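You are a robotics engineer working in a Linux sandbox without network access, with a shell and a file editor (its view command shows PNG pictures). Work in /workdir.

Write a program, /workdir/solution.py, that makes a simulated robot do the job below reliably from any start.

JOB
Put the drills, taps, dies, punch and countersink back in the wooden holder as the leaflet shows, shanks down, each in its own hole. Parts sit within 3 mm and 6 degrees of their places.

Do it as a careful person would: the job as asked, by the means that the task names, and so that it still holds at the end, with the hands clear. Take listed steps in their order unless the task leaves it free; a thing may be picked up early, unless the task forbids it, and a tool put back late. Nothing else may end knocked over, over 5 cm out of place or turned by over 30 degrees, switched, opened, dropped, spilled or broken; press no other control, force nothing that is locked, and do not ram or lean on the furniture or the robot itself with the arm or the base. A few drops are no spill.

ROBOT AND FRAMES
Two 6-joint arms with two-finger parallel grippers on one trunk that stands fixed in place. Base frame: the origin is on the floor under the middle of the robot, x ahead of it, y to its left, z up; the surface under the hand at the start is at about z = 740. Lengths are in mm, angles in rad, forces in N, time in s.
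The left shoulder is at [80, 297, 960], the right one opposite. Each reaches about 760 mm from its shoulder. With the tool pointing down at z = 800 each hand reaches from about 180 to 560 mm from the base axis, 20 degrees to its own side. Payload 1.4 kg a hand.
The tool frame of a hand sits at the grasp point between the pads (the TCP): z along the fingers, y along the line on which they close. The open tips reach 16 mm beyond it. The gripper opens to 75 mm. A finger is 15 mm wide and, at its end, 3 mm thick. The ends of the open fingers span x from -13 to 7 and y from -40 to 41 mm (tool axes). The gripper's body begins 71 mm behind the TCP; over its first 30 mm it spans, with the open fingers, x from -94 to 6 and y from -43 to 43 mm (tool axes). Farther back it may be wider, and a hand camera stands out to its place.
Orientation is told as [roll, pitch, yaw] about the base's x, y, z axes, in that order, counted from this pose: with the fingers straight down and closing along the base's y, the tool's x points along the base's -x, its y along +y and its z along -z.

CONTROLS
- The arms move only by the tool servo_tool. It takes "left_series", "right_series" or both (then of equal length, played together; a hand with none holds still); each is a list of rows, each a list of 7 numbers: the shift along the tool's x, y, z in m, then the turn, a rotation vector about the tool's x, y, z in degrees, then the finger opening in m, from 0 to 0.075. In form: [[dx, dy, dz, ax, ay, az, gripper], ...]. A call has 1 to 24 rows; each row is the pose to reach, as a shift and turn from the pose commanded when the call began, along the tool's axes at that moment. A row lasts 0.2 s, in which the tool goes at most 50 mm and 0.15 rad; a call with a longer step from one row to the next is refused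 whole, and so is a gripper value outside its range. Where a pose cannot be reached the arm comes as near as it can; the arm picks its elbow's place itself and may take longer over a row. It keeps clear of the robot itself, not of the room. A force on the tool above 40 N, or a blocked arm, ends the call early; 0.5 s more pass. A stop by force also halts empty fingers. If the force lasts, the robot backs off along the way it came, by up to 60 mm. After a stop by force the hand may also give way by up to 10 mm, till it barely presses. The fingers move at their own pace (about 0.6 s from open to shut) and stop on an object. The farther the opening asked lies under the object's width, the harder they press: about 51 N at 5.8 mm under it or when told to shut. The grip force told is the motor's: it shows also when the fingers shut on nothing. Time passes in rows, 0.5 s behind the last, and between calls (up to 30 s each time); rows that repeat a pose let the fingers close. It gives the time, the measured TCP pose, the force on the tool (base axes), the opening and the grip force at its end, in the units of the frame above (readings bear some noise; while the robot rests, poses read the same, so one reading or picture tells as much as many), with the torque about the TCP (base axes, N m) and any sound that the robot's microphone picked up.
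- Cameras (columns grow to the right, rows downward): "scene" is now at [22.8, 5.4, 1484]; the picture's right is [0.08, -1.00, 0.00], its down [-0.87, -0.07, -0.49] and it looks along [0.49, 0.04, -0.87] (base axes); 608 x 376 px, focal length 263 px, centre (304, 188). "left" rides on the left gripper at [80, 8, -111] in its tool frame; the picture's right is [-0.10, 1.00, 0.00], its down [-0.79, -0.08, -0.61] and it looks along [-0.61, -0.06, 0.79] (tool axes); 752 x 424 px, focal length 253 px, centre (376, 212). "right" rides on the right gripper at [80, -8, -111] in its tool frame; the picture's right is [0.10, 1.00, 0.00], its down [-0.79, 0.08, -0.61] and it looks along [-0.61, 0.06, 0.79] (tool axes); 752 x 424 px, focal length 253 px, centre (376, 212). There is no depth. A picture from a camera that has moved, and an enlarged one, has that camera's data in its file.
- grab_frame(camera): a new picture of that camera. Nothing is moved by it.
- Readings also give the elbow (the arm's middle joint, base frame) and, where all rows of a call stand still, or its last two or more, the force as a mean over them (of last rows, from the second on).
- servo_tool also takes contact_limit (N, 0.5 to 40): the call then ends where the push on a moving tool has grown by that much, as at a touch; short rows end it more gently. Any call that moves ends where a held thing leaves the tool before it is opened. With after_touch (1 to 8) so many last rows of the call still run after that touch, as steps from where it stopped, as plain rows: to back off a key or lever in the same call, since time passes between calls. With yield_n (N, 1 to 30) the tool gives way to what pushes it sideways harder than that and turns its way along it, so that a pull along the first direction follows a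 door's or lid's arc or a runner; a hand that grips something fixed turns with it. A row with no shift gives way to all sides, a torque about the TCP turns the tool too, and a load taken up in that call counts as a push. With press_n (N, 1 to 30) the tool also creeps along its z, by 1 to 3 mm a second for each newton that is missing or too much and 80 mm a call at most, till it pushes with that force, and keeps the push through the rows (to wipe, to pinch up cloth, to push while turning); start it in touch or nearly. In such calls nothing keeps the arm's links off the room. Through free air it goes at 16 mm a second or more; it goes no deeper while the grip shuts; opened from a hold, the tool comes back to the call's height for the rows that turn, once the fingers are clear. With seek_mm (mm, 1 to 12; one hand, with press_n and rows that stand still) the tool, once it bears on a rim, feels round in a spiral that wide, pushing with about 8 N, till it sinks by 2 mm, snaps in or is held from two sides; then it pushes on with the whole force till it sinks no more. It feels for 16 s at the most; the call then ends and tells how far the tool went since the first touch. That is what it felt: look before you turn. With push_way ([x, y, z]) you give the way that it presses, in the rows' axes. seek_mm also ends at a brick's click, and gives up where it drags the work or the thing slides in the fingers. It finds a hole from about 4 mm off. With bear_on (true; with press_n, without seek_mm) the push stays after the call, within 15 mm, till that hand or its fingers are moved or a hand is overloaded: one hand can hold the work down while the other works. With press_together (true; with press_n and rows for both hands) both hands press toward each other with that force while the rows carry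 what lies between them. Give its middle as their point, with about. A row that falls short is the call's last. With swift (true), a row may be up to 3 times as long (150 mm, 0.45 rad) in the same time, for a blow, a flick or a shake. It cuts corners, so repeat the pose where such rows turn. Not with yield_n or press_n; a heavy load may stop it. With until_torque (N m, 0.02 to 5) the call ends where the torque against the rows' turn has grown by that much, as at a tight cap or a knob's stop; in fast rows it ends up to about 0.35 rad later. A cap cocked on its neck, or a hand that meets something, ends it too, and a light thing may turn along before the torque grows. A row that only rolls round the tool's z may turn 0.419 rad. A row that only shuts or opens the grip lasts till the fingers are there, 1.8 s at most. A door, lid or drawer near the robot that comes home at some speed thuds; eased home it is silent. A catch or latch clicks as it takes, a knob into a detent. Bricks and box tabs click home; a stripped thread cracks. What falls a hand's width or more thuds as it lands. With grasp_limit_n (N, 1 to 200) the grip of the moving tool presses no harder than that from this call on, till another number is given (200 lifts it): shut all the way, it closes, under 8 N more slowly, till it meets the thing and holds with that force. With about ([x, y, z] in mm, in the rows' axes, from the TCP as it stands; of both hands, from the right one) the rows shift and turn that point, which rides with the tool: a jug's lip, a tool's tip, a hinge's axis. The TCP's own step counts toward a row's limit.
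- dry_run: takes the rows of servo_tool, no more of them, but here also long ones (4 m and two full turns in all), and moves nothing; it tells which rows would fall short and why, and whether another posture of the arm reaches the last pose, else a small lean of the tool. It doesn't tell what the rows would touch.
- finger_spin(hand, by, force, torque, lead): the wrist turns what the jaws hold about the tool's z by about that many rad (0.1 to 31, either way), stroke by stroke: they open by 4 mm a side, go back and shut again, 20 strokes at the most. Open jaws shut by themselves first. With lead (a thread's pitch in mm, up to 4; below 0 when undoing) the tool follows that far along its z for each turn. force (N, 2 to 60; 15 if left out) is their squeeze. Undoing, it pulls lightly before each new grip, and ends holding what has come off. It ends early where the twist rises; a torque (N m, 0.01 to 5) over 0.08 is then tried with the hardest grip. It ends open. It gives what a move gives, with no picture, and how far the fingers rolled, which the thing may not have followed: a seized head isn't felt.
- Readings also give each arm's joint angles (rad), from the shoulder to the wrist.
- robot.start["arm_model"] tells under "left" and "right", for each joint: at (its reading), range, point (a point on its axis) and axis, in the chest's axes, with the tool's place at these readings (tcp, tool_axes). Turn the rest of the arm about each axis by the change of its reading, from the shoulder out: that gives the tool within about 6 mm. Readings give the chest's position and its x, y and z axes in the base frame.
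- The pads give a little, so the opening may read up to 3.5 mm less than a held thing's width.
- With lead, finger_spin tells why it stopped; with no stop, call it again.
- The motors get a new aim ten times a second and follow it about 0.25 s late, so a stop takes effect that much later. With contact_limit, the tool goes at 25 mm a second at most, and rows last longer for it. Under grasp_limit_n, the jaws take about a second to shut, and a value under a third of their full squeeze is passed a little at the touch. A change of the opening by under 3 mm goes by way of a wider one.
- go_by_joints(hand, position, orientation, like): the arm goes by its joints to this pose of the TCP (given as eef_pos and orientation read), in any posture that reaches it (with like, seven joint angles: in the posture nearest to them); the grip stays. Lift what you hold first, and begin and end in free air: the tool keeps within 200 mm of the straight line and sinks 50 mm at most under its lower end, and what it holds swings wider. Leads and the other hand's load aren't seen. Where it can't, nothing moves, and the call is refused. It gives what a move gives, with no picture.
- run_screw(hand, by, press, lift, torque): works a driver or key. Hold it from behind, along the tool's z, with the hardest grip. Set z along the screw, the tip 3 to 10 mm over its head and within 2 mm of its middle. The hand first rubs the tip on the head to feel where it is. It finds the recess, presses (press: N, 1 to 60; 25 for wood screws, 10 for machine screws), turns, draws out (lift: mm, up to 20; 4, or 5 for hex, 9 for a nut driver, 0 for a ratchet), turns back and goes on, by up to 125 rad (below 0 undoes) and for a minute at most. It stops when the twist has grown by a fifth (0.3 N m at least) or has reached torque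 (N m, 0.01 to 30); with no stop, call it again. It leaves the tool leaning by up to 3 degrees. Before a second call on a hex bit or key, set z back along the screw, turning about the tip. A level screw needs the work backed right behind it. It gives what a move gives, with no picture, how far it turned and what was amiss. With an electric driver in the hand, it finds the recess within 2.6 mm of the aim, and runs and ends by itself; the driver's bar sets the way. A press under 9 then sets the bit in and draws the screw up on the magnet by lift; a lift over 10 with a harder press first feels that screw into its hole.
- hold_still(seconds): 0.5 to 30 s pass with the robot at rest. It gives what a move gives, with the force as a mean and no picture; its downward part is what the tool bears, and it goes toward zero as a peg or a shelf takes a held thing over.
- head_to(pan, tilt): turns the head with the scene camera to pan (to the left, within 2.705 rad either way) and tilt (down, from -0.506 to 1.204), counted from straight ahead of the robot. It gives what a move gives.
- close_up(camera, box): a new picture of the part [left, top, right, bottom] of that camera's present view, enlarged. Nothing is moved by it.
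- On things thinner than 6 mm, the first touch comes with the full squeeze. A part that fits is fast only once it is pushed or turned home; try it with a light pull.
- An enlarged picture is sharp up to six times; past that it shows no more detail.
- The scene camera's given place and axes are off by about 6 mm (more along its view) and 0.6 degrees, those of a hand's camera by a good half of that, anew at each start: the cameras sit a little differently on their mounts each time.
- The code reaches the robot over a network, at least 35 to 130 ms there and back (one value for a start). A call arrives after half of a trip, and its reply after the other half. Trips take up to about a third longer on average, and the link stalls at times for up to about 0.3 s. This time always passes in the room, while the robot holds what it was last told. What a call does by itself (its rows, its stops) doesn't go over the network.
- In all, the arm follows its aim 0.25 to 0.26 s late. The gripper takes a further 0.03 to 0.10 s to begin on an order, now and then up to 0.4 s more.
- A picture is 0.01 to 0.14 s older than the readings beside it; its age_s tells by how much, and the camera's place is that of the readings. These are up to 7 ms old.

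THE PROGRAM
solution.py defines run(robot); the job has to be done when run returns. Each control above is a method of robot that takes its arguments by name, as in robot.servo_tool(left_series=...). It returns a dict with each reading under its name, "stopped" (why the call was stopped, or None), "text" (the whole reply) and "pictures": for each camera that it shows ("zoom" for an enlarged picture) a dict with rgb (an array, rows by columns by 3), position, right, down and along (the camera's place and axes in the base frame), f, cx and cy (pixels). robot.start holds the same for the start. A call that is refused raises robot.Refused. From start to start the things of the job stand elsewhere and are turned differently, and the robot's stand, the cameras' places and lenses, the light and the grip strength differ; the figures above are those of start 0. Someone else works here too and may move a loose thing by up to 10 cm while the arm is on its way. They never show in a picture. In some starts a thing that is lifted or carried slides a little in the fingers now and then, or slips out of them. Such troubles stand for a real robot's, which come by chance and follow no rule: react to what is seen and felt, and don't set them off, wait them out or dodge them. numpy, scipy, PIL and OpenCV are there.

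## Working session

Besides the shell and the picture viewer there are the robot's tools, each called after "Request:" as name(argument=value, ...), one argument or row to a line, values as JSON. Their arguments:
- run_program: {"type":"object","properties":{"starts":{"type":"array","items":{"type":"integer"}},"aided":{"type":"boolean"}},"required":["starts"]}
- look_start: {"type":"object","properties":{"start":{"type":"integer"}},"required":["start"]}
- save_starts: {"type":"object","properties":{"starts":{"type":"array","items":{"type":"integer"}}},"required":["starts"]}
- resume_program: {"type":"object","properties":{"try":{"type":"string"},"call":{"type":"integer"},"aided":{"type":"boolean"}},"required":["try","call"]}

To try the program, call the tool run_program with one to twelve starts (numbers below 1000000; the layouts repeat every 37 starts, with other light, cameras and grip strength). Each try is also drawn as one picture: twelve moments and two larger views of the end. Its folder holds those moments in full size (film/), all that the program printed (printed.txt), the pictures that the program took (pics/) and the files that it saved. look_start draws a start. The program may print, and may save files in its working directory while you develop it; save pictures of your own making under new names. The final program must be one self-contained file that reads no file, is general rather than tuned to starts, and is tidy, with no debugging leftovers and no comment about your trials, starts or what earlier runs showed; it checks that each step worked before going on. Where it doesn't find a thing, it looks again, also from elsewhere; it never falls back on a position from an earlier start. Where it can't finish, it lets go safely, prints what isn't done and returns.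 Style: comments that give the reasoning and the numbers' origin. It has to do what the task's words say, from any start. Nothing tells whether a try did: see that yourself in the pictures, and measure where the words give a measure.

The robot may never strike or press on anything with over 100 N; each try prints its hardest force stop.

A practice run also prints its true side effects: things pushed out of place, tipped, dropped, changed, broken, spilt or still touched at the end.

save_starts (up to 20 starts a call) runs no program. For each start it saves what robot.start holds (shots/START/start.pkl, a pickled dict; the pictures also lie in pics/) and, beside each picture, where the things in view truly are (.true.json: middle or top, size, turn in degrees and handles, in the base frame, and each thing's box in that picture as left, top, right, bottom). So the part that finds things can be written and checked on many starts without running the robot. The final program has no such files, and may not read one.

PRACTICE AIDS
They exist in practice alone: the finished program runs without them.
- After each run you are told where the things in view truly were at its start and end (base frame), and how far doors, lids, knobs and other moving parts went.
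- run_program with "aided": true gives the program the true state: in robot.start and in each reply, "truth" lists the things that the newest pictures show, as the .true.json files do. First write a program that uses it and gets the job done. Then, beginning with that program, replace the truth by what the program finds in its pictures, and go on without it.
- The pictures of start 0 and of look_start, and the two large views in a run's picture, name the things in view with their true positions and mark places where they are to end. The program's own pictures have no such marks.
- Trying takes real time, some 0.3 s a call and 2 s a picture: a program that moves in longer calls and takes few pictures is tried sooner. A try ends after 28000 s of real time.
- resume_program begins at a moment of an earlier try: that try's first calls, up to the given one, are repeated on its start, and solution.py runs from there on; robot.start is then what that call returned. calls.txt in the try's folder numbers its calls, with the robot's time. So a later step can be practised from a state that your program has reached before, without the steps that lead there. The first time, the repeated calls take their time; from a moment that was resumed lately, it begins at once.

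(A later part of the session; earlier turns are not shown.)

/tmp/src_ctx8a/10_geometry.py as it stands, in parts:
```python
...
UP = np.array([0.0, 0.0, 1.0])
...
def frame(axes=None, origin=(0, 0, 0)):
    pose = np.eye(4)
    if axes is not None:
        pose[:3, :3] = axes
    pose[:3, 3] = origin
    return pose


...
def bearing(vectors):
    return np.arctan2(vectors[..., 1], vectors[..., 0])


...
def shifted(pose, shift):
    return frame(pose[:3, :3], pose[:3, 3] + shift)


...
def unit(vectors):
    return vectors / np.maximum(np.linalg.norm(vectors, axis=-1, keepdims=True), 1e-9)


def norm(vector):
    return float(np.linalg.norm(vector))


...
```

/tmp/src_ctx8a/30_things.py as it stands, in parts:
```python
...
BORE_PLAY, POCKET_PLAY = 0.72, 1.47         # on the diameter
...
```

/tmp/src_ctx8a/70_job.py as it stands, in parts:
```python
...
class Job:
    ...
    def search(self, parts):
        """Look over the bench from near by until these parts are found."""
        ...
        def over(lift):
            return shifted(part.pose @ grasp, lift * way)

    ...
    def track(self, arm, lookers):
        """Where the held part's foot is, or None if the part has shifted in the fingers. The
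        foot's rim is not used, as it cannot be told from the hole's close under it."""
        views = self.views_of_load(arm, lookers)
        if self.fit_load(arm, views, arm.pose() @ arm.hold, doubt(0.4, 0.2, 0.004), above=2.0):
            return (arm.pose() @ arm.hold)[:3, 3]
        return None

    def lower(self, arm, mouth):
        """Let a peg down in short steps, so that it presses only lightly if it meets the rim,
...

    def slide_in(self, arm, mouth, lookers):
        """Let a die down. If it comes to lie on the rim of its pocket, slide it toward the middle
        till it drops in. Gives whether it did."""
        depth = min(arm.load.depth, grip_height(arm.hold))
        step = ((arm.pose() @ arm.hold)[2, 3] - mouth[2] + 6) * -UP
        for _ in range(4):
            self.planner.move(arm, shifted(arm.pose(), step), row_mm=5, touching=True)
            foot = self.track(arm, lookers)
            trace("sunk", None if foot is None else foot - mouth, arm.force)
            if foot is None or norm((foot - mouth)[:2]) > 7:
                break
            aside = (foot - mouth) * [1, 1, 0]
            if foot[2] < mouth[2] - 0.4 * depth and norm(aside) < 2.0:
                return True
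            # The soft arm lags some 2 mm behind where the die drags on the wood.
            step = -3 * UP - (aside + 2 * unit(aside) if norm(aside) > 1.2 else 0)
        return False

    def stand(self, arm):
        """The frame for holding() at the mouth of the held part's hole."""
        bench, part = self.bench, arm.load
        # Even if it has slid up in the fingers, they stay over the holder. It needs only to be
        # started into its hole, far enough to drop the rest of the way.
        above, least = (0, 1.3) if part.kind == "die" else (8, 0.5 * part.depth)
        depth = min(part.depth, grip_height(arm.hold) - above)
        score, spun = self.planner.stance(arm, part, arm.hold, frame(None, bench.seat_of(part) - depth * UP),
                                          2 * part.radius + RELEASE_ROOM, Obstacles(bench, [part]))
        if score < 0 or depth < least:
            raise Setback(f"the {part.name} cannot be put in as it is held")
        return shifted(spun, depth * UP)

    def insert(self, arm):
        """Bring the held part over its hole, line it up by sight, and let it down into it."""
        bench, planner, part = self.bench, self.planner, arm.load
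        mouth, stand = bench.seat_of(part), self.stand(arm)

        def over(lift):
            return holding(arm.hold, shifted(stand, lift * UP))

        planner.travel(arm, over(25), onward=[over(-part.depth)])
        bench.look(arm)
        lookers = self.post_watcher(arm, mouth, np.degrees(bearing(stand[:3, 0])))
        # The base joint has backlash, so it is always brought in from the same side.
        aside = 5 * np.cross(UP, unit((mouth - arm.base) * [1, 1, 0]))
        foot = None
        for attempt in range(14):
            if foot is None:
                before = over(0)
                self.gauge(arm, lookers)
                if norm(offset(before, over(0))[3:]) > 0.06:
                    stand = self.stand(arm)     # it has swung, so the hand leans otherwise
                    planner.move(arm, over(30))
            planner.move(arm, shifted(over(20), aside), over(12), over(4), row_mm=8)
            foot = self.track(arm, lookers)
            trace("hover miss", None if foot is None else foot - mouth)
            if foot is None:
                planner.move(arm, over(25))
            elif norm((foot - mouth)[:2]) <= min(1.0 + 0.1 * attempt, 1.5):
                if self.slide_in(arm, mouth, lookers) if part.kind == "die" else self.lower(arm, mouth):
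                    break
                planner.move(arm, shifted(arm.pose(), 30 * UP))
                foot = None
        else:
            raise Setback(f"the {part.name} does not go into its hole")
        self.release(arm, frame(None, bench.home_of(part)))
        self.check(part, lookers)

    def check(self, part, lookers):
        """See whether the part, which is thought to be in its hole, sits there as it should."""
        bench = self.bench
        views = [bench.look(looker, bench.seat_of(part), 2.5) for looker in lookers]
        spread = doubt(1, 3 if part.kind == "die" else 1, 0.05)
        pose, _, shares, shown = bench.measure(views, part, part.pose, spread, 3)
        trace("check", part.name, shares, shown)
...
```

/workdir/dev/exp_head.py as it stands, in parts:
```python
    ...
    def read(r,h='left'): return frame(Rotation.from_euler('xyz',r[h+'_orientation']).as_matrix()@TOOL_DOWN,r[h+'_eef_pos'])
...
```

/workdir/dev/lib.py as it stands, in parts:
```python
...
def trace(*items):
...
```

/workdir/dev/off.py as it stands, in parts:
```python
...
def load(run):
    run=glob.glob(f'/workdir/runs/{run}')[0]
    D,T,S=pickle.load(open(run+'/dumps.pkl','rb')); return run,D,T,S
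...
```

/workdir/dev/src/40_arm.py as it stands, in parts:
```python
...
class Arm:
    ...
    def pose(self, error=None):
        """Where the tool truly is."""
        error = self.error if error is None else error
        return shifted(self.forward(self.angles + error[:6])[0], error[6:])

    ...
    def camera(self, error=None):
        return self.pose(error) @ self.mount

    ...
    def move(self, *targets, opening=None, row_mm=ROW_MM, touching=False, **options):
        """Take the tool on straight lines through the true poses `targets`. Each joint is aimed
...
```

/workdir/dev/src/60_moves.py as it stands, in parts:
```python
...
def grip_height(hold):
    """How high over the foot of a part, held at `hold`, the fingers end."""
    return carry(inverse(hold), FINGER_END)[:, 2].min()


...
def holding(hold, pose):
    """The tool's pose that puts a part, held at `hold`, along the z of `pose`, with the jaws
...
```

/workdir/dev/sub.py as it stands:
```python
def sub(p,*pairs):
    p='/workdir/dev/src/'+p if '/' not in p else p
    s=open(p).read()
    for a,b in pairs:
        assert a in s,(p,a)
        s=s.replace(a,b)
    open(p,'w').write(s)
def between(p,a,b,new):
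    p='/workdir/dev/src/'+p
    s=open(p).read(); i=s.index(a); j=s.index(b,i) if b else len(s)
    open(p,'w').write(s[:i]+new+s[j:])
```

```bash
cd /workdir/dev; cat src/30_things.py | sed -n 1,215p
```

```text
# ---------------------------------------------------------------------------------------
# The things of the job, measured in enlarged pictures. Heights count from the bench.
# ---------------------------------------------------------------------------------------

BENCH_Z = 740.0

# The holder's frame: origin under the M8 tap's hole, x toward the leaflet, y to the left.
COLUMNS = (0.0, -46.0, -98.0, -156.0, -210.0)
DRILL_ROW, TAP_ROW, DIE_ROW = 42.0, 0.0, -48.0
UPPER_TIER, LOWER_TIER = 31.0, 19.0
HOLDER_LEFT, HOLDER_RIGHT = 25.8, -233.9
HOLDER_FRONT, HOLDER_STEP, HOLDER_BACK = -86.0, -20.0, 61.7
BENCH_FRONT, BENCH_BACK, BENCH_LEFT = -233.0, 230.0, 270.0
BENCH_RIGHT = -485.0                        # beyond it lie the neighbour's things
CHAMFER = 1.1                               # at the mouth of every hole and pocket
BORE_PLAY, POCKET_PLAY = 0.72, 1.47         # on the diameter
BORE_FLOOR, POCKET_FLOOR = 8.0, 14.0
LABELS = (                                  # x, y, height, size along x, size along y
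    *((25.3, y, UPPER_TIER, 9.3, 20.1) for y in COLUMNS[:4]),
    *((-78.2, y, LOWER_TIER, 12.2, 30.1) for y in COLUMNS[:4]),
    (25.3, COLUMNS[4], UPPER_TIER, 9.3, 32.2), (-12.8, COLUMNS[4], UPPER_TIER, 9.3, 22.2))

# The wash rack's frame: origin under its middle, x along it. Each of its holes is bored for
# one shank, so a part's hole belongs to the rack's shape.
RACK_LENGTH, RACK_WIDTH = 216.0, 80.0
RACK_TOP, RACK_FLOOR, RACK_PLAY = 25.0, 5.0, 1.6

# The leaflet's frame: origin in the middle of its lower edge. It leans back by 15 degrees.
LEAFLET_WIDTH, LEAFLET_HEIGHT, LEAFLET_LEAN, LEAFLET_DEPTH = 420.0, 295.0, 79.0, 121.0

# A finger's sections in the tool's axes: z, how far it reaches toward -x, its thickness.
FINGER = ((16, -6, 3), (0, -23, 7), (-25, -49, 12), (-48, -80, 21), (-55, -98, 24), (-68, -98, 24))
FINGER_BACK = 6.5                           # the straight edge that faces the camera

EDGE_ON = 0.11      # seen under this angle (rad), the two sides of a label lie two pixels apart


def block(x, y, z):
    """The 2 x 2 x 2 corners of a box (or one layer of them)."""
    return np.array([[[(a, b, c) for b in y] for a in x] for c in z], float)


def gripper_blocks(gap):
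    """The gripper as convex blocks: ten of the fingers, then the body, its two motors, the
    camera and its stalk."""
    blocks = [np.concatenate([block((reach, FINGER_BACK), (s * gap / 2, s * (gap / 2 + thick)), (z,))
                              for z, reach, thick in FINGER[i:i + 2]])
              for i in range(len(FINGER) - 1) for s in (-1, 1)]
    camera = [[[(x, y, z) for y in (-24, 24)] for x, z in pair]
              for pair in (((86, -111), (100, -129)), ((69, -124), (82, -142)))]
    return blocks + [block((-100, 6), (-43, 43), (-62, -92)), block((-77, -17), (-30, 30), (-92, -200)),
                     block((-130, -77), (-30, 30), (-130, -190)), np.array(camera, float),
                     block((-17, 70), (-14, 14), (-118, -134))]


@lru_cache(maxsize=None)
def gripper_solids(gap):
    return [Solid(corners) for corners in gripper_blocks(gap)]


@lru_cache(maxsize=None)
def gripper_skin(gap):
    """Points on the gripper's surface, closest at the fingers' ends."""
    points = []
    for index, corners in enumerate(gripper_blocks(gap)):
        spacing = 5 if index < 4 else 12
        inner = True
        for axis in range(3):
            low, high = np.split(corners, 2, axis)
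            count = 2 + int(np.linalg.norm(high - low, axis=-1).max() / spacing)
            share = np.linspace(0, 1, count).reshape([-1 if a == axis else 1 for a in range(4)])
            corners = low + share * (high - low)
            inner = inner & (share > 0) & (share < 1)
        points.append(corners[~inner[..., 0]])
    return np.vstack(points)


def finger_edges(gap):
    """The ends of the open fingers as their own camera sees them, in the tool's frame."""
    rows = []
    for s in (-1, 1):
        inner, out, dark = s * (gap / 2 + 0.1), np.array([0, s, 0]), (LIGHT, -1)
        rows += [line_edge((6, inner, 16), (6, inner + 2.6 * s, 16), (0, 0, -1), dark, 0.4),
                 line_edge((6, inner + 2.7 * s, 16), (6, inner + 5.5 * s, 0), -out, dark, 1),
                 line_edge((6, inner, 16.4), (-4.5, inner, 16.4), out, dark, 1),
                 line_edge((-6.5, inner, 15), (-15.5, inner, 5), out, dark, 1)]
    return Edges(rows)


def top_rim(left, right, front, back, height, eye, against, sides="fblr", spacing=6.0):
    """The rim of a block's top. Where it hides the side under it, it stands against the
    background in the sense `against`; elsewhere the top is the brighter face."""
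    rows = []
    for side, start, end, inward in (("f", (front, left), (front, right), (1, 0, 0)),
                                     ("b", (back, left), (back, right), (-1, 0, 0)),
                                     ("l", (front, left), (back, left), (0, -1, 0)),
                                     ("r", (front, right), (back, right), (0, 1, 0))):
        if side in sides:
            hidden = (eye[:2] - start) @ inward[:2] > 0
            rim = line_edge((*start, height), (*end, height), inward, against if hidden else ANY, spacing)
            if not hidden:
                rim[elevation(rim, eye) > EDGE_ON, 9:11] = LIGHT, 1
            rows.append(rim[elevation(rim, eye) > EDGE_ON / 4] if hidden else rim)
    return rows


def elevation(rows, eye):
    """The sine of the angle over the level from which the eye sees each of these edge points."""
    return unit(eye - rows[:, :3])[:, 2]


def uprights(corners, eye):
    """The two upright edges of a block that stand against the background. They take the place
    of the marks on its top when those are seen edge on."""
    low, high = corners.min(axis=0), corners.max(axis=0)
    rows = []
    for x, y in product((0, 1), repeat=2):
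        corner = np.array([(low, high)[x][0], (low, high)[y][1], 0])
        faces = (eye - corner)[:2] * [2 * x - 1, 2 * y - 1] > 0
        if faces[0] != faces[1]:
            inward = (0, 1 - 2 * y, 0) if faces[0] else (1 - 2 * x, 0, 0)
            edge = line_edge(corner + low[2] * UP, corner + high[2] * UP, inward, ANY, 1.5)
            rows.append(edge[elevation(edge, eye) < 3 * EDGE_ON])
    return rows


def doubt(level, height=0.01, tilt=1e-4, yaw=1e-4):
    """The covariance of a step for nudged(), from standard deviations in mm and rad."""
    return np.diag([level, level, height, tilt, tilt, yaw]) ** 2


class Thing:
    """Something with a pose (None while unknown), that pose's covariance, convex solids, and
    edges(eye), which gives what shows from an eye in its own frame."""
    pose = None
    spread = None
    solids = ()

    def marks(self, eye):
        """The edges by which scan() tells it from other things."""
        return self.edges(eye)


class Surroundings(Thing):
    """What lies round the holder, in its frame: the bench, the wall with the door's frame to the
    left, the wall behind, and on the right the neighbour's parts and leaflet."""
    solids = [Solid(block(*box)) for box in (
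        ((-400, 400), (-900, 600), (-100, 0)), ((-700, 400), (330, 600), (0, 800)),
        ((BENCH_BACK, 400), (-900, 600), (0, 800)), ((BENCH_FRONT, 400), (-900, BENCH_RIGHT), (0, 42)),
        ((70, 400), (-900, -500), (0, 300)))]

    def on_bench(self, points, margin):
        """Which points are over our part of the bench, by that margin."""
        x, y, _ = carry(inverse(self.pose), points).T
        return np.min([x - BENCH_FRONT, BENCH_BACK - x, y - BENCH_RIGHT, BENCH_LEFT - y], axis=0) > margin


class Leaflet(Thing):
    solids = [Solid([(x, y, z) for y in (-LEAFLET_WIDTH / 2, LEAFLET_WIDTH / 2)
                     for x, z in ((0, 0), (LEAFLET_LEAN, LEAFLET_HEIGHT), (LEAFLET_DEPTH, 0))])]
    votes = 0.0     # for each pose that it may have, summed over the pictures

    def edges(self, eye):
        """Its face's rim: brighter than the wall, and warmer than the bench."""
        top, half = np.array([LEAFLET_LEAN, 0, LEAFLET_HEIGHT]), np.array([0, LEAFLET_WIDTH / 2, 0])
        rows = [line_edge(-half, half, unit(top), (WARM, 1), 12),
                line_edge(top - half, top + half, -unit(top), (LIGHT, 1), 12)]
        rows += [line_edge(s * half + 0.2 * top, s * half + top, (0, -s, 0), (LIGHT, 1), 6) for s in (-1, 1)]
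        return Edges(rows)


class Holder(Thing):
    def __init__(self, parts):
        self.parts = parts
        width = (HOLDER_RIGHT, HOLDER_LEFT)
        self.solids = [Solid(block((HOLDER_STEP, HOLDER_BACK), width, (0, UPPER_TIER))),
                       Solid(block((HOLDER_FRONT, HOLDER_STEP), width, (0, LOWER_TIER)))]

    def edges(self, eye):
        rows = []
        for x, y, z, deep, wide in LABELS:
            for s in (-1, 1):
                rows += [line_edge((x + s * deep / 2, y - wide / 2, z), (x + s * deep / 2, y + wide / 2, z),
                                   (-s, 0, 0), (BLUE, 1)),
                         line_edge((x - deep / 2, y + s * wide / 2, z), (x + deep / 2, y + s * wide / 2, z),
                                   (0, -s, 0), (BLUE, 1))]
        for part in self.parts:
            if part.place != "seat":
                play, count = (POCKET_PLAY, 24) if part.kind == "die" else (BORE_PLAY, 16)
                rows.append(circle_edge(part.seat - CHAMFER * UP, part.shank + play / 2, (LIGHT, -1), count))
        rows = [mark[elevation(mark, eye) > EDGE_ON] for mark in rows]
        sides = (HOLDER_LEFT, HOLDER_RIGHT)
        rows += top_rim(*sides, HOLDER_STEP, HOLDER_BACK, UPPER_TIER, eye, (WARM, 1))
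        rows += top_rim(*sides, HOLDER_FRONT, HOLDER_STEP, LOWER_TIER, eye, (WARM, 1), "flr")
        for front, heights in ((HOLDER_FRONT, (0, LOWER_TIER)), (HOLDER_STEP, (LOWER_TIER, UPPER_TIER))):
            rows += uprights(block((front, HOLDER_BACK), sides, heights).reshape(-1, 3), eye)
        return Edges(rows)

    @staticmethod
    def outline():
        """For a first, coarse search: wood inside its rim and none outside, from any side."""
        above = np.array([-30.0, -100.0, 500.0])
        return Edges(top_rim(HOLDER_LEFT, HOLDER_RIGHT, HOLDER_FRONT, HOLDER_BACK, LOWER_TIER, above,
                             (WARM, 1), spacing=18))


class Rack(Thing):
    def __init__(self, parts):
        self.parts = [part for part in parts if part.slot is not None]
        self.solids = [Solid(block(np.array([-0.5, 0.5]) * RACK_LENGTH, np.array([-0.5, 0.5]) * RACK_WIDTH,
                                   (0, RACK_TOP)))]

    def put(self, pose):
        """Note its pose, and with it that of the parts in it."""
        self.pose = pose
```

```bash
cd /workdir/dev; python3 tt.py 029_start40 480 650 "M8 die" "orient|gold|refine|die [0-9]|examine" | cut -c1-110 | awk '/grip M8 die/{p=1} p' | head -75
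```

```text
(no output)
```

```bash
cd /workdir/dev; grep -n "grip M8 die" ../runs/029_start40/trace.txt; python3 tt.py 029_start40 460 650 "M8 die" "orient|gold|refine|die [0-9]|examine" | cut -c1-110 | head -90
```

```text
72:#22 grip M8 die None
84:#36 grip M8 die [left 40 40]
500:#479 grip M8 die [left 40 40]
711:#661 grip M8 die [left 10 40]
   true@461 [  25. -384.    4.] tilt 0 yaw 54
#463 load [1 0.94] [1.1 -0.1 -0.32] [0.14 0.27]
#466 load [1 0.99] [-0.06 -0 0.08] [-0.04 0.01]
#466 hover miss [-0.42 2.1 3.31]
#469 load [0.95 0.97] [-0.07 -0 0.04] [-0.03 0.01]
#469 hover miss [-0.04 -1.23 4.24]
#472 load [0.95 0.98] [-0 -0.04 -0.01] [-0.02 -0]
#472 hover miss [0.34 0.11 3.98]
#475 load [1 0.96] [0.04 -0.04 -0.02] [-0.02 -0.01]
#475 sunk [1.03 -0.33 -1.41] [-1.6 0.9 6.8]
#479 check M10 die [0.89 0.77] 0.67
#479 settle M10 die [1.02 -0.18 -0.19] 1.63
#479 grip M8 die [left 40 40]
#487 pick miss [3.43 0.21 2.4]
#489 pick miss [0.55 1.21 0.79]
   true@495 [-43.   1.  53.] tilt 1 yaw 94
#499 load [0.91 0.91] [1.63 -0.14 1.74] [-1.03 0.9]
   true@501 [-48.  -2.  28.] tilt 1 yaw 94
#502 load [1 0.98] [-0.15 0.13 0.1] [-0 0.03]
#502 hover miss [-0.42 -1.74 4.24]
   true@504 [-49.   0.  27.] tilt 0 yaw 94
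#505 load [1 0.99] [-0.02 -0.05 0.01] [0 0]
#505 hover miss [-1.37 -0.05 2.84]
   true@507 [-48.   0.  29.] tilt 0 yaw 94
#508 load [1 0.99] [-0 -0.03 -0.01] [0 -0.01]
#508 hover miss [0.47 -0.29 4.53]
   true@510 [-47.   0.  24.] tilt 1 yaw 94
#511 load [0.95 0.97] [0.07 -0.02 -0.01] [0 -0.01]
#511 sunk [1.65 -0.38 -0.23] [-2.5 -0.5 7.1]
#514 load [0.95 0.99] [0.07 -0.02 -0.02] [-0 -0.01]
#514 sunk [1.74 -0.38 -0.23] [1.4 -0.9 3.1]
#517 load [1 0.98] [0.05 -0.01 -0.01] [-0 -0.01]
#517 sunk [1.87 -0.35 -0.25] [0 -0.2 2.5]
#520 load [0.99 1] [-0 0.01 0] [-0 -0.01]
#520 sunk [1.67 -0.28 -0.29] [0.1 -0.6 1.4]
   true@522 [-43.   0.  58.] tilt 4 yaw 94
#523 load [0.97 0.92] [0.28 0 -0.1] [0.04 0.18]
   true@525 [-50.   1.  26.] tilt 0 yaw 94
#526 load [1 0.99] [-0.16 0.07 0.07] [-0.01 -0.02]
#526 hover miss [-1.92 0.88 1.77]
   true@528 [-49.  -1.  27.] tilt 0 yaw 94
#529 load [0.95 0.97] [-0.12 -0.02 0.04] [-0 -0.02]
#529 hover miss [-0.3 -0.47 3.17]
   true@531 [-47.  -1.  24.] tilt 1 yaw 94
#532 load [0.95 0.98] [-0.01 -0.05 0.01] [-0 -0.03]
#532 sunk [1.72 -0.63 -0.24] [-3 0.6 8.5]
#535 load [1 0.99] [0.02 -0.02 -0] [0 -0.02]
#535 sunk [1.79 -0.56 -0.19] [0 -0.2 3.1]
#538 load [0.94 1] [-0 0 0] [-0 -0.02]
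#538 sunk [1.83 -0.51 -0.23] [0.1 -1.1 3.2]
#541 load [1 1] [-0.02 0.04 0] [0.01 -0.01]
#541 sunk [1.38 -0.4 -0.27] [1 -0.1 2.3]
   true@543 [-46.  -1.  57.] tilt 4 yaw 93
#544 load [0.97 0.96] [-0.04 -0.06 -0.02] [0.08 -0.03]
   true@546 [-50.   1.  27.] tilt 0 yaw 94
#547 load [0.95 0.98] [-0.05 0.07 0.04] [-0.01 -0]
#547 hover miss [-1.85 1.09 2.53]
   true@549 [-48.   0.  27.] tilt 0 yaw 94
#550 load [0.95 0.98] [-0.07 0.09 0.03] [0 0.02]
#550 hover miss [0.04 0.1 3.06]
   true@552 [-46.   0.  24.] tilt 1 yaw 94
#553 load [0.95 0.97] [0.14 -0.13 -0.04] [0 -0.02]
#553 sunk [1.75 -0.17 -0.3] [-2.9 1.1 9.4]
#556 load [0.95 0.99] [0.01 0.04 -0] [-0.01 -0.01]
#556 sunk [1.77 -0.16 -0.32] [0.3 1.6 4.3]
#559 load [1 0.99] [0.03 -0 -0.01] [-0 -0]
#559 sunk [1.72 -0.18 -0.35] [-0.2 0.1 3.1]
#562 load [0.94 1] [0.07 -0.03 -0.02] [0 -0.01]
#562 sunk [2.53 -0.24 -0.4] [-0.2 -0.2 2.7]
   true@564 [-44.   0.  56.] tilt 4 yaw 94
#565 load [0.91 0.91] [-0.2 -0.06 0.01] [0.02 -0.17]
   true@567 [-49.   0.  27.] tilt 0 yaw 94
#568 load [1 0.98] [0.03 0.06 0.03] [-0.01 0.01]
#568 hover miss [-1.33 -0.04 2.53]
   true@570 [-47.   0.  24.] tilt 1 yaw 94
#571 load [0.95 0.97] [0.08 0 -0.02] [-0.01 0]
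#571 sunk [1.68 -0.25 -0.32] [-2.7 1.9 6.5]
#574 load [1 0.97] [-0 0.03 0] [-0 0]
#574 sunk [1.79 -0.22 -0.35] [0 0.3 3.3]
#577 load [1 1] [0.03 0.02 -0.01] [0 0.02]
#577 sunk [1.66 -0.2 -0.34] [2.1 -0.7 1.2]
#580 load [0.99 1] [0.13 -0.06 -0.03] [0.01 -0]
#580 sunk [2.04 -0.29 -0.4] [0.4 0.1 3.5]
   true@582 [-46.   0.  57.] tilt 4 yaw 94
#583 load [0.91 0.91] [-0.3 0.04 0.01] [-0.05 0.12]
   true@585 [-49.   0.  27.] tilt 0 yaw 94
#586 load [1 0.99] [0 -0.05 0.04] [0 -0.02]
#586 hover miss [-0.61 -0.21 2.5]
   true@588 [-47.   0.  24.] tilt 1 yaw 94
#589 load [0.95 0.97] [0.08 -0.03 -0.02] [-0 -0.02]
```

```bash
cd /workdir/dev; cat > t46.py <<'E'
import glob,re,sys
for r in sorted(sum((glob.glob(f'/workdir/runs/{p}_start*') for p in sys.argv[1:]),[])):
    cur=None; out=[]
    for l in open(r+'/trace.txt'):
        m=re.match(r'#\d+ gap (.*) [\d.]+$',l)
        if m:
            if out and 'die' in cur: print(r.split('/')[-1],cur,' '.join(out)[:330])
            cur=m[1]; out=[]
        m=re.match(r'#\d+ (hover miss|sunk) \[(\S+) (\S+) (\S+)\]',l)
        if m and cur:
            x,y,z=map(float,m.groups()[1:]); out.append(f"{m[1][0]}{(x*x+y*y)**.5:.1f}/{z:.1f}")
        if 'SETBACK' in l and cur: out.append('SB')
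    if out and 'die' in cur: print(r.split('/')[-1],cur,' '.join(out)[:330])
E
python3 t46.py 028 029
```

```text
028_start40 M16 die h1.9/1.9 h0.6/2.0 s0.9/-4.7
028_start40 M12 die h1.6/3.2 h1.4/3.2 h0.5/4.0 s1.1/-4.0
028_start40 M10 die h2.4/3.3 h1.8/3.0 h0.9/3.3 s1.3/-0.9 s1.2/-1.0 s1.1/-2.9 s1.1/-2.9
028_start40 M8 die SB SB
028_start40 M8 die SB SB
028_start40 M8 die h1.8/4.1 h1.8/5.3 h0.8/3.3 s2.9/-0.0 h1.9/1.8 h2.1/2.5 h2.0/2.8 h0.7/3.8 s4.4/0.3 h2.3/1.9 h1.4/2.5 s2.2/0.0 h2.0/1.6 h1.4/3.6 s2.6/0.1 h1.8/1.8 h0.3/3.3 s1.8/-0.8 s1.9/-0.9 s4.1/-0.5 h2.6/1.5 SB SB
028_start40 M8 die h1.9/3.6 h0.7/3.2 s0.9/-2.6 s0.9/-2.6 s0.9/-2.6 s0.9/-2.6
028_start46 M12 die h1.9/2.5 h0.5/3.1 s0.5/-4.7
028_start46 M10 die h3.6/3.3 h1.3/2.0 h1.0/2.8 s1.0/-3.4
028_start46 M8 die h1.0/2.0 h1.1/3.1 s1.8/-3.6
028_start46 M16 die h1.4/3.1 h1.4/2.7 h1.0/3.9 s1.2/-0.8 s1.1/-4.7
028_start58 M16 die h1.5/3.1 h1.6/2.7 h1.4/5.2 h1.7/4.1 h1.4/5.6 s1.3/-3.8 s1.3/-3.8 s1.3/-3.8 s1.3/-3.8
028_start58 M12 die h0.7/3.7 s1.7/-0.5 s1.6/-0.5 s1.6/-0.6 s1.5/-0.6 h2.3/6.2 h2.0/6.3 h1.6/3.3 h0.2/5.3 s0.3/-3.6 s0.2/-4.1
028_start58 M10 die h2.2/1.9 h0.9/1.2 s0.2/-3.8
028_start58 M8 die h5.1/6.7 h1.6/5.9 h1.3/4.1 h2.5/-1.2 h1.0/6.2 s2.9/-0.1 h2.1/1.8 h1.0/3.4 s2.0/-0.6 h3.3/0.1 h1.0/6.2 s1.5/-1.7 s1.7/-4.0 s4.6/-2.3 h2.1/4.0 h2.5/0.9 h0.9/3.1 s1.1/-2.5 s1.1/-2.5 s1.1/-2.5 s1.1/-2.5
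028_start61 M16 die h0.9/5.3 s0.7/-2.4 s0.7/-2.4 s0.7/-2.4 s0.7/-2.4
028_start61 M12 die h4.7/1.1 h0.1/1.4 s1.6/0.1 s1.5/0.1 s1.5/0.1 s1.5/0.0 h2.5/2.8 h3.1/1.3 h0.5/3.9 s0.2/-2.4 s0.1/-2.4 s0.2/-2.5 s0.2/-2.5
028_start61 M10 die h1.2/1.9 h1.1/4.7 s0.6/-4.8
028_start61 M8 die h2.5/0.5 h3.6/0.6 h1.0/7.1 s3.7/0.4 h2.6/7.7 h2.8/2.1 h0.9/2.7 s2.2/-1.6 h3.3/5.9 h1.9/4.9 h1.3/6.1 s2.2/-3.8 h0.5/4.8 s2.4/-1.7 h1.9/6.5 h1.0/6.3 s3.0/-3.9 h2.3/6.9 h0.9/6.4 s2.3/-1.6 SB h0.4/6.3 s1.2/-2.7 s1.5/-2.7 s1.5/-2.7 s1.5/-2.7
028_start69 M16 die h2.6/2.3 h2.8/5.0 h1.1/3.8 s0.7/-3.7 s1.0/-4.1
028_start69 M12 die h2.3/3.4 h0.2/2.6 s1.1/-4.6
028_start69 M10 die h2.4/0.1 h2.4/7.3 h1.8/4.0 h0.7/4.5 s0.7/-3.3
028_start69 M8 die SB SB
028_start69 M8 die h3.5/3.1 h2.2/4.0 h5.0/0.3 h2.4/5.8 h1.5/2.6 h4.0/0.2 h1.5/7.7 s1.0/-1.8 s1.2/-1.9 s1.1/-1.8 s1.1/-1.9
028_start76 M16 die h1.9/4.5 h1.1/4.1 s0.8/-2.6
028_start76 M12 die h3.4/3.3 h2.4/4.0 h0.9/2.6 s1.2/-0.8 s1.2/-3.4
028_start76 M10 die h0.4/3.4 s1.2/-3.2
028_start76 M8 die h1.0/3.9 h0.4/2.9 s1.5/-1.6 s1.3/-1.7 s1.5/-1.7 s1.4/-1.7
029_start40 M16 die h1.6/2.5 h1.7/2.5 h0.3/2.5 s1.1/-4.2
029_start40 M12 die h2.6/2.8 h1.4/3.3 h0.9/4.5 s1.3/-0.7 s0.5/-2.6
029_start40 M10 die h2.1/3.3 h1.2/4.2 h0.4/4.0 s1.1/-1.4
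029_start40 M8 die h1.8/4.2 h1.4/2.8 h0.6/4.5 s1.7/-0.2 s1.8/-0.2 s1.9/-0.2 s1.7/-0.3 h2.1/1.8 h0.6/3.2 s1.8/-0.2 s1.9/-0.2 s1.9/-0.2 s1.4/-0.3 h2.1/2.5 h0.1/3.1 s1.8/-0.3 s1.8/-0.3 s1.7/-0.3 s2.5/-0.4 h1.3/2.5 s1.7/-0.3 s1.8/-0.3 s1.7/-0.3 s2.1/-0.4 h0.6/2.5 s1.7/-0.2 s1.9/-0.3 s2.5/-0.2 s3.0/-0.3 h1.7/1.7 h1.5/2.1 h0.3/4.0 s1.8/-0.3 s1.9/-0.3 s1
029_start40 M8 die h2.5/2.6 h0.8/3.8 s0.7/-2.6
029_start41 M16 die h3.2/2.2 h1.3/3.0 h1.5/5.5 h1.0/3.8 s2.3/-0.5 s2.3/-0.7 s1.3/-1.4 s0.6/-2.6
029_start41 M12 die h0.4/1.6 s0.8/-3.9
029_start41 M10 die h2.1/4.8 h2.2/4.4 h0.3/2.3 s1.2/-4.1
029_start41 M8 die h2.2/2.8 h1.3/4.4 h0.9/2.6 s0.2/0.1 s0.3/0.0 s0.4/-0.1 s1.9/-2.6
029_start50 M16 die h2.0/2.3 h1.3/2.5 h0.5/4.5 s0.3/-4.7
029_start50 M12 die h1.6/3.4 h0.2/3.4 s0.3/-3.8
029_start50 M10 die h2.7/2.1 h1.6/3.7 h1.0/3.6 s3.2/1.1 s2.2/1.1 s0.6/0.9 s0.7/0.9 h0.7/5.5 s4.0/1.3 s2.5/1.3 s2.1/1.2 s2.3/1.1 h0.9/3.9 s0.9/-2.4
029_start50 M8 die h1.1/2.5 h1.1/3.6 s4.3/1.2 s0.6/1.1 s0.6/0.9 s0.7/0.9 h0.5/2.8 s4.1/1.7 s2.4/1.6 s0.3/1.4 s1.1/1.5 h1.4/5.7 h2.2/5.0 h1.1/4.1 s1.8/0.6 s1.9/0.7 s1.8/0.8 s1.7/0.9 h1.1/3.4 s4.5/0.9 s2.0/0.7 s4.4/3.8 s2.4/0.9 h2.2/4.9 h3.3/2.9 h2.0/2.8 h1.0/5.8 s1.4/0.8 s2.2/0.6 s2.3/0.7 s1.1/-0.5 h2.0/2.8 h1.8/1.1 h2.7/5.2 SB h2.8/1.9 h1.9/3.4 h1
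029_start58 M16 die h2.0/3.0 h0.9/3.3 s0.5/-3.7
029_start58 M12 die SB
029_start58 M12 die h2.8/1.6 h3.0/1.7 h1.3/6.7 h1.2/6.3 s0.8/-2.2
029_start58 M10 die h3.0/4.5 h2.0/0.9 h1.4/4.9 h1.5/3.3 h0.8/4.4 s0.8/-3.4
029_start58 M8 die h3.1/1.8 h0.6/3.5 s0.7/-3.0
029_start61 M16 die h0.5/3.3 s0.6/-4.8
029_start61 M12 die SB
029_start61 M10 die h2.8/5.3 h1.1/4.8 s1.1/-4.3
029_start61 M8 die h1.8/2.2 h3.5/0.5 h1.7/5.5 h0.9/4.7 s0.3/-0.5 s0.4/-0.5 s0.5/-0.7 s0.6/-0.8 h1.0/5.3 s1.7/-3.8
029_start61 M12 die h2.7/2.3 h1.4/3.8 h2.3/3.4 h0.9/4.7 s0.8/-4.3
029_start66 M16 die h1.4/4.7 h1.8/5.0 h3.5/1.3 h1.1/4.0 s0.9/-1.0 s0.5/-2.4
029_start66 M12 die h1.6/5.1 h1.6/3.0 h2.5/3.8 h1.9/5.3 h2.1/4.7 h1.3/3.2 s0.8/-1.3 s0.8/-2.6
029_start66 M10 die h4.1/0.2 h0.6/4.2 s0.8/-3.6
029_start66 M8 die h5.9/2.6 h4.6/5.2 h1.1/4.3 s1.5/-1.4
```

```bash
cd /workdir/dev; grep "gap M10 die\|gap M8 die\|grip M10 die\|grip M8 die" ../runs/029_start50/trace.txt; a=$(grep "gap M10 die" ../runs/029_start50/trace.txt | sed 's/#\([0-9]*\).*/\1/'); python3 tt.py 029_start50 $((a-8)) $((a+45)) "M10 die" "orient|gold|refine|die [0-9]|examine" | cut -c1-110 | head -48; cat t40.py
```

```text
#23 grip M10 die [right 30 45]
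#23 grip M8 die [right 30 40]
#469 grip M10 die [right 30 45]
#481 gap M10 die 28.5
#522 grip M8 die [right 30 40]
#530 gap M8 die 23.6
   true@473 [-141.  -141.4    5. ] tilt 0 yaw -108
#476 pick miss [3.28 0.88 0.61]
#478 pick miss [-0.39 -2.34 0.07]
#480 pick miss [1.26 -0.5 -0.18]
   true@486 [-48.  -45.3  45. ] tilt 1 yaw -159
#487 load [0.91] [-0.49 -0.53 0.71] [-0.38 -0.58]
   true@489 [-49.  -45.3  26. ] tilt 1 yaw -158
#489 load [0.94] [-0.34 -0.2 -0.18] [0.01 -0.05]
#489 hover miss [-2.38 -1.36 2.06]
   true@491 [-48.  -43.3  28. ] tilt 1 yaw -159
#491 load [1] [0 -0.01 -0] [-0.01 -0.04]
#491 hover miss [-1.53 0.48 3.7]
   true@493 [-47.  -44.3  28. ] tilt 1 yaw -159
#493 load [1] [-0.01 0 0] [0 -0.02]
#493 hover miss [-1.04 -0.1 3.65]
   true@495 [-45.  -41.3  25. ] tilt 0 yaw -159
#495 load [0.97] [-0 -0.02 -0.01] [0 -0.03]
#495 sunk [1.42 2.88 1.14] [-0.7 1 4.1]
   true@497 [-45.  -42.3  25. ] tilt 1 yaw -159
#497 load [0.97] [0.01 -0.01 0] [0 -0.03]
#497 sunk [0.88 1.98 1.08] [2.4 4.4 -0.9]
   true@499 [-46.  -43.3  25. ] tilt 1 yaw -159
#499 load [0.97] [0 0 0] [0 -0.02]
#499 sunk [-0.19 0.56 0.92] [2.8 3.8 -1.4]
#501 load [0.97] [-0 0 0] [0.01 -0.02]
#501 sunk [-0.1 0.67 0.86] [-4.4 -5.9 3.8]
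   true@503 [-46.  -43.3  56. ] tilt 1 yaw -159
#503 load [0.89] [-0.11 0.03 0.44] [-0.1 0.24]
   true@505 [-46.  -44.3  30. ] tilt 0 yaw -159
#505 load [1] [-0.3 -0.27 -0.19] [0.03 -0.05]
#505 hover miss [-0.67 -0.27 5.52]
   true@507 [-43.  -40.3  25. ] tilt 1 yaw -159
#507 load [0.97] [-0.01 -0.01 -0.01] [0.02 -0.04]
#507 sunk [2.34 3.2 1.3] [-2.7 -2.5 5.4]
   true@509 [-45.  -41.3  25. ] tilt 2 yaw -159
#509 load [0.94] [0 0.01 0] [0.02 -0.04]
#509 sunk [1.24 2.2 1.26] [3.3 4.6 -1.4]
   true@511 [-45.  -42.3  25. ] tilt 2 yaw -159
#511 load [0.97] [0 0 -0] [0.02 -0.03]
#511 sunk [1.03 1.78 1.16] [3.2 3.5 -0.6]
#513 load [0.97] [0 0.01 0] [0.01 -0.03]
#513 sunk [1.19 1.93 1.11] [0.9 3.4 0.1]
   true@515 [-44.  -41.3  54. ] tilt 3 yaw -159
#515 load [0.71] [1.18 0.76 -0.31] [1.03 -1.81]
   true@517 [-46.  -45.3  28. ] tilt 2 yaw -159
#517 load [1] [-0.08 -0.1 -0.06] [-0.04 0.09]
#517 hover miss [0.44 -0.83 3.9]
   true@519 [-47.  -45.3  22. ] tilt 3 yaw -159
# raw pictures: t40.py RUN scale cols n...
from off import *
run=glob.glob(f'/workdir/runs/{sys.argv[1]}*')[0]; ims=[]
for n in map(int,sys.argv[4:]):
    v=getview(run,n); im=np.ascontiguousarray(draw(v,[],float(sys.argv[2]),.8)); cv2.putText(im,str(n),(3,14),0,.5,(0,0,255),1); ims.append(im)
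save(grid(ims,int(sys.argv[3])))
```

```bash
cd /workdir/dev; python3 - <<'E'
import sys; sys.path.insert(0,'/workdir/dev')
from sub import *
between('70_job.py','    def slide_in(','    def stand(','''    def slide_in(self, arm, mouth, lookers):
        """Let a die down. If it comes to lie on the rim of its pocket, slide it toward the middle
        till it drops in. Gives whether it did, and where the mouth of the pocket seems to be."""
        depth, foot = min(arm.load.depth, grip_height(arm.hold)), (arm.pose() @ arm.hold)[:3, 3]
        step = (foot[2] - mouth[2] + 6) * -UP
        for _ in range(5):
            self.planner.move(arm, shifted(arm.pose(), step), row_mm=5, touching=True)
            last, foot = foot, self.track(arm, lookers)
            trace("sunk", None if foot is None else foot - mouth, arm.force)
            if foot is None or norm((foot - mouth)[:2]) > 7:
                break
            off, height = norm((foot - mouth)[:2]), foot[2] - mouth[2]
            if height < -0.4 * depth and off < 2.0:
                return True, mouth
            stalled = abs(foot[2] - last[2]) < 0.3 and height < 2
            if stalled and len(lookers) == 1 and (height > 0.4 or off < 1.2):
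                # One camera alone misjudges the distance by up to 3 mm. A die that stalls where it
                # seems free in truth lies on the chamfer, which tells by how much.
                sight = foot - arm.camera()[:3, 3]
                mouth = mouth + sight * (height + 0.3) / sight[2]
            elif stalled and norm(foot - last) < 0.3:
                break
            # The soft arm lags some 2 mm behind where the die drags on the wood.
            aside = (foot - mouth) * [1, 1, 0]
            step = -3 * UP - (aside + 2 * unit(aside) if norm(aside) > 1.2 else 0)
        return False, mouth

''')
sub('70_job.py',('''        """The frame for holding() at the mouth of the held part's hole."""''','''        """The axes for holding() in which the held part goes into its hole."""'''),
("        return shifted(spun, depth * UP)\n","        return spun[:3, :3]\n"),
("return holding(arm.hold, shifted(stand, lift * UP))","return holding(arm.hold, frame(stand, mouth + lift * UP))"),
("np.degrees(bearing(stand[:3, 0]))","np.degrees(bearing(stand[:, 0]))"),
("""        foot = None
        for attempt in range(14):""","""        foot, may_drop = None, False
        for attempt in range(14):"""),
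("""                planner.move(arm, over(25))
            elif norm((foot - mouth)[:2]) <= min(1.0 + 0.1 * attempt, 1.5):
                if self.slide_in(arm, mouth, lookers) if part.kind == "die" else self.lower(arm, mouth):
                    break
                planner.move(arm, shifted(arm.pose(), 30 * UP))
                foot = None
""","""                planner.move(arm, over(25))
                continue
            off = norm((foot - mouth)[:2])
            if may_drop and off < POCKET_PLAY / 2 and foot[2] - mouth[2] < 4.5:
                break
            if off <= min(1.0 + 0.1 * attempt, 1.5):
                if part.kind == "die":
                    sunk, mouth = self.slide_in(arm, mouth, lookers)
                    # If it is held so low that the fingers land first, it has to slip in by itself.
                    may_drop = len(lookers) == 2
                else:
                    sunk = self.lower(arm, mouth)
                if sunk:
                    break
                planner.move(arm, shifted(arm.pose(), 30 * UP))
                foot = None
"""))
E
grep -n "def frame" -A8 src/10_geometry.py; sed -n 215,420p src/30_things.py
```

```text
20:def frame(axes=None, origin=(0, 0, 0)):
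21-    pose = np.eye(4)
22-    if axes is not None:
23-        pose[:3, :3] = axes
24-    pose[:3, 3] = origin
25-    return pose
26-
27-
28-def turn(vector):
        self.pose = pose
        for part in self.parts:
            if part.place == "rack":
                part.pose = None if pose is None else pose @ frame(None, part.slot)

    def edges(self, eye):
        rows = top_rim(RACK_WIDTH / 2, -RACK_WIDTH / 2, -RACK_LENGTH / 2, RACK_LENGTH / 2, RACK_TOP,
                       eye, ANY, spacing=4.0)
        for part in self.parts:
            mouth = part.slot + (RACK_TOP - RACK_FLOOR) * UP
            rim = circle_edge(mouth, part.shank + RACK_PLAY / 2, (LIGHT, -1), 12)
            rim = rim[elevation(rim, eye) > EDGE_ON]
            rows.append(rim[(rim[:, :3] - mouth) @ (eye - mouth) > 0] if part.place == "rack" else rim)
        return Edges(rows + uprights(self.solids[0].corners, eye))

    def marks(self, eye):
        """Its top is warmer in colour than the bench, and its holes are dark."""
        above = np.array([0.0, 0.0, 500.0])
        rows = top_rim(RACK_WIDTH / 2, -RACK_WIDTH / 2, -RACK_LENGTH / 2, RACK_LENGTH / 2, RACK_TOP,
                       above, (WARM, 1), spacing=16)
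        rows += [circle_edge(part.slot + (RACK_TOP - RACK_FLOOR) * UP, 5.0, (LIGHT, -1), 4)
                 for part in self.parts]
        return Edges(rows)


class Part(Thing):
    """A round part, in a frame with the origin in the middle of its foot and z along it.
    outline lists (height, radius); up to the height `plain` it is a smooth cylinder. seat is
    the mouth of its hole in the holder's frame, slot its foot's place in the rack's."""

    def __init__(self, name, kind, outline, plain, row, column, slot=None):
        self.name, self.kind, self.plain = name, kind, plain
        self.outline = np.array(outline, float)
        self.length, self.radius = self.outline[-1, 0], self.outline[:, 1].max()
        self.shank = self.outline[0, 1]
        self.seat = np.array([row, COLUMNS[column], LOWER_TIER if kind == "die" else UPPER_TIER])
        self.depth = self.seat[2] - (POCKET_FLOOR if kind == "die" else BORE_FLOOR)
        self.slot = None if slot is None else np.array([*slot, RACK_FLOOR])
        self.racked = kind not in ("die", "countersink")      # where it is at first
        self.place = None       # "rack", "loose", "hand", "seat", or None while it is missing
        self.last = None        # where its middle was when it went missing
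        self.solids = [Solid(self.rings(self.outline[i:i + 2, 0])) for i in range(len(outline) - 1)
                       if self.outline[i + 1, 0] - self.outline[i, 0] > 1]
        self.skin = self.rings(np.unique(np.r_[self.outline[:, 0], np.arange(0, self.length, 6)]))

    def middle(self, pose):
        return carry(pose, self.length / 2 * UP)

    def forget(self):
        """It is not where it was thought to be."""
        self.last, self.place, self.pose = self.middle(self.pose), None, None

    def radius_at(self, height):
        return np.interp(height, *self.outline.T)

    def rings(self, heights):
        angles = np.arange(12) * np.pi / 6
        return np.array([(self.radius_at(h) * np.cos(a), self.radius_at(h) * np.sin(a), h)
                         for h in heights for a in angles])

    def edges(self, eye):
        """Its outline as seen from the eye, and the whole rim of a die's face."""
        side = np.cross(UP, unit(eye * [1, 1, 0]))
        sense = (LIGHT, -1) if self.kind == "drill" else ANY    # drills are nearly black
        heights = np.unique(np.r_[self.outline[:, 0], self.plain])
        rows = [line_edge(*(h * UP + s * self.radius_at(h) * side for h in (low, high)), -s * side, sense, 1.5)
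                for low, high in zip(heights, heights[1:]) if high - low > 3 for s in (-1, 1)]
        faces = np.diff(np.vstack([(0, 0), self.outline, (self.length, 0)]), axis=0)
        for (height, radius), *pair in zip(self.outline, faces, faces[1:]):
            if height and self.kind == "die":
                rows.append(circle_edge((height - 0.3) * UP, radius - 0.25, sense, 48))     # chamfered
            elif not height or radius == self.radius:
                # A rim stands against the background where just one of its two faces shows.
                rim = circle_edge(height * UP, radius, sense, 48 if radius > 8 else 24)
                sight = eye - rim[:, :3]
                lower, upper = (rise * np.sum(sight * rim[:, 6:9], 1) + flare * sight[:, 2] < 0 for rise, flare in pair)
                rim[:, 8] = np.sign(pair[0][0] - pair[1][0]) * -1
                rows.append(rim[lower != upper])
        rows = np.vstack(rows)
        rows = rows[~np.any([solid.hides(eye, rows[:, :3], -0.5) for solid in self.solids], axis=0)]
        across = unit(np.cross(rows[:, :3] - eye, rows[:, 3:6]))
        rows[:, 6:9] = across * np.sign(np.sum(across * rows[:, 6:9], 1))[:, None]
        if self.kind in ("drill", "tap"):
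            rows[rows[:, 2] > self.plain, 11] = 0.15    # flutes and threads make a ragged edge
        return Edges([rows])

    def profile(self, eye):
        """Its edges, and for a tap, whose bright shank mirrors the background and so hardly shows,
        also lines along the shank on which no thread must be found."""
        rows = [self.edges(eye).rows]
        if self.kind == "tap":
            for swing in (-0.6, 0, 0.6):
                face = self.shank * turn(swing * UP) @ unit(eye * [1, 1, 0])
                rows.append(line_edge(face + (self.plain - 18) * UP, face + (self.plain - 1) * UP, 0.8 * UP, ANY, 1.2, -1))
        return Edges(rows)

    def marks(self, eye):
        """A die may be darker or brighter than the bench, but its cut-out is dark. The
        countersink is gold."""
        rows = self.edges(eye).thinned(36).rows
        if self.kind == "die":
            return Edges([rows, circle_edge(self.length * UP, 0.55 * self.radius, (LIGHT, -1), 12)])
        if self.kind == "countersink":
            rows[:, 9:11] = WARM, 1
        return Edges([rows])

    def warmth(self, view, poses):
        """How much redder than blue its middle half looks at each pose, for its brightness."""
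        heights = np.array([[0.25], [0.5], [0.7]]) * self.length
        pixels = view.project(poses[:, None, :3, 3] + heights * poses[:, None, :3, 2])
        across, down = np.clip(pixels + 0.5, 0, view.size - 1).astype(int).T
        colours = view.channels[down, across].mean(axis=0)
        return colours[:, WARM] / (colours[:, LIGHT] + 20)

    def flanks(self, sunk):
        """Its sides and ends from its -x side and somewhat above, with its foot `sunk` in a hole."""
        sense = (LIGHT, -1) if self.kind == "drill" else ANY
        heights = np.linspace(sunk + 4, self.length - 4, 9)
        rows = [edge_rows(np.c_[0 * heights, s * self.radius_at(heights), heights], UP, (0, -s, 0), sense, 1)
                for s in (-1, 1)]
        for height, s in ((self.length - 1, -1), (0, 1))[:1 if sunk else 2]:
            end = (-0.5 * s * self.radius_at(height), 0, height)
            rows.append(edge_rows(np.array([end] * 3), (0, 1, 0), (s, 0, 1.4 * s), sense, 1))
        return Edges(rows)

    def roughness(self, view, pose, shows):
        """How much more the brightness changes along its flutes or thread than along the same
        stretch from its other end, as a logarithm. shows(points) tells which can be seen."""
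        pose = facing(pose[None, :3, 3], pose[:3, 2], view.eye)[0]
        lag = 0.7 if self.kind == "tap" else 0.6 * self.radius     # half a thread's or a flute's width
        heights, swings = lattice(np.arange(max(self.plain, self.length / 2) + 2, self.length - 5, 0.3), steps(0.6, 0.3)).T
        changes = []
        for stretch in (heights, self.length - lag - heights):
            points = carry(pose, np.c_[-self.shank * np.cos(swings), self.shank * np.sin(swings), stretch])
            points = points[shows(points)]
            if len(points) < 0.3 * len(heights):
                return 0.0
            lower, upper = (view.sample(view.project(points + s * lag * pose[:3, 2])[None])[0, :, LIGHT] for s in (0, 1))
            changes.append(np.median(np.abs(upper - lower) / (upper + lower + 40)) + 0.004)
        return np.log(changes[0] / changes[1])

    def off_colour(self, view, poses):
        """Which of the poses do not have its colour: red or gold, else that of steel."""
        if self.kind == "die":
            return 0.0
        warmth = self.warmth(view, poses)
        return warmth < 0.45 if self.kind in ("punch", "countersink") else warmth > 0.38

    def looks_right(self, view, pose):
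        """Whether what has this part's outline at pose also has its cut-out, or its colour."""
        def colours(height, radii):
            points = np.vstack([circle_edge(height * UP, r * self.radius, ANY, 24)[:, :3] for r in radii])
            return view.sample(view.project(carry(pose, points))[None])[0]

        if self.kind == "die":
            if unit(view.eye - carry(pose, self.length * UP)) @ pose[:3, 2] < 0.12:
                return True     # its face is seen edge on
            face, middle = colours(self.length, (0.75, 0.85)), colours(self.length, (0.25, 0.35, 0.45, 0.55))
            trace("die", np.percentile(middle[:, LIGHT], 15) / np.median(face[:, LIGHT]))
            return np.percentile(middle[:, LIGHT], 15) < 0.75 * np.median(face[:, LIGHT])
        head = np.median(colours(self.plain + 6, (0.3, 0.6)), axis=0)
        trace("gold", head[WARM] / head[LIGHT])
        return self.kind != "countersink" or head[WARM] > 0.6 * head[LIGHT]


def make_parts():
    """The parts in the order of the leaflet's steps."""
    def drill(column, width, length, slot):
        outline = [(0, width / 2), (length - 0.3 * width, width / 2), (length, 0.5)]
        return Part(f"{width} mm drill", "drill", outline, 0.4 * length, DRILL_ROW, column, slot)

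    def tap(column, width, shank, neck, length, slot):
        outline = [(0, shank / 2), (neck, shank / 2), (neck + 0.1, width / 2), (length, width / 2)]
        return Part(f"M{width} tap", "tap", outline, neck, TAP_ROW, column, slot)

    def die(column, thread, width, height):
        outline = [(0, width / 2), (height, width / 2)]
        return Part(f"M{thread} die", "die", outline, height, DIE_ROW, column)

    return [drill(3, 14, 107, (-88, 21)), drill(2, 10.2, 89, (88, 21)),
            drill(1, 8.5, 79, (-44, -21)), drill(0, 6.8, 74, (44, -21)),
            Part("punch", "punch", [(0, 5), (63, 5), (89, 1)], 63, DRILL_ROW, 4, (0, 21)),
            tap(3, 16, 12, 41, 80, (0, -21)), tap(2, 12, 9, 45, 75, (88, -21)),
            tap(1, 10, 7, 45, 70, (44, 21)), tap(0, 8, 6, 34, 56, (-44, 21)),
            Part("countersink", "countersink", [(0, 5), (35.5, 5), (38, 10), (44, 10), (54, 1)],
                 35.5, TAP_ROW, 4, (-88, -21)),
            die(3, 16, 45, 18), die(2, 12, 38, 14), die(1, 10, 30, 11), die(0, 8, 25, 9)]
```

```bash
cd /workdir/dev; python3 - <<'E'
import sys; sys.path.insert(0,'/workdir/dev')
from sub import *
sub('70_job.py',("""            elif stalled and norm(foot - last) < 0.3:
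                break
""",""))
E
./build.sh dev/harness.py
cat > ok.py <<'E'
# ok.py RUNPREFIX...: summary per run (setbacks, stops, losses)
import glob,re,sys
for r in sorted(sum((glob.glob(f'/workdir/runs/{p}_start*') for p in sys.argv[1:]),[])):
    print(r.split('/')[-1], 'L', int(r.split('start')[-1])%37, open(r+'/printed.txt').read().strip().replace('\n',' | ')[:160])
    for l in open(r+'/trace.txt'):
        if re.search('SETBACK|LOST|staging|Error',l): print('    ',l.strip().replace('SETBACK ','').replace('(the readings are from after the stop)','')[:135])
E
```

```text
(no output)
```

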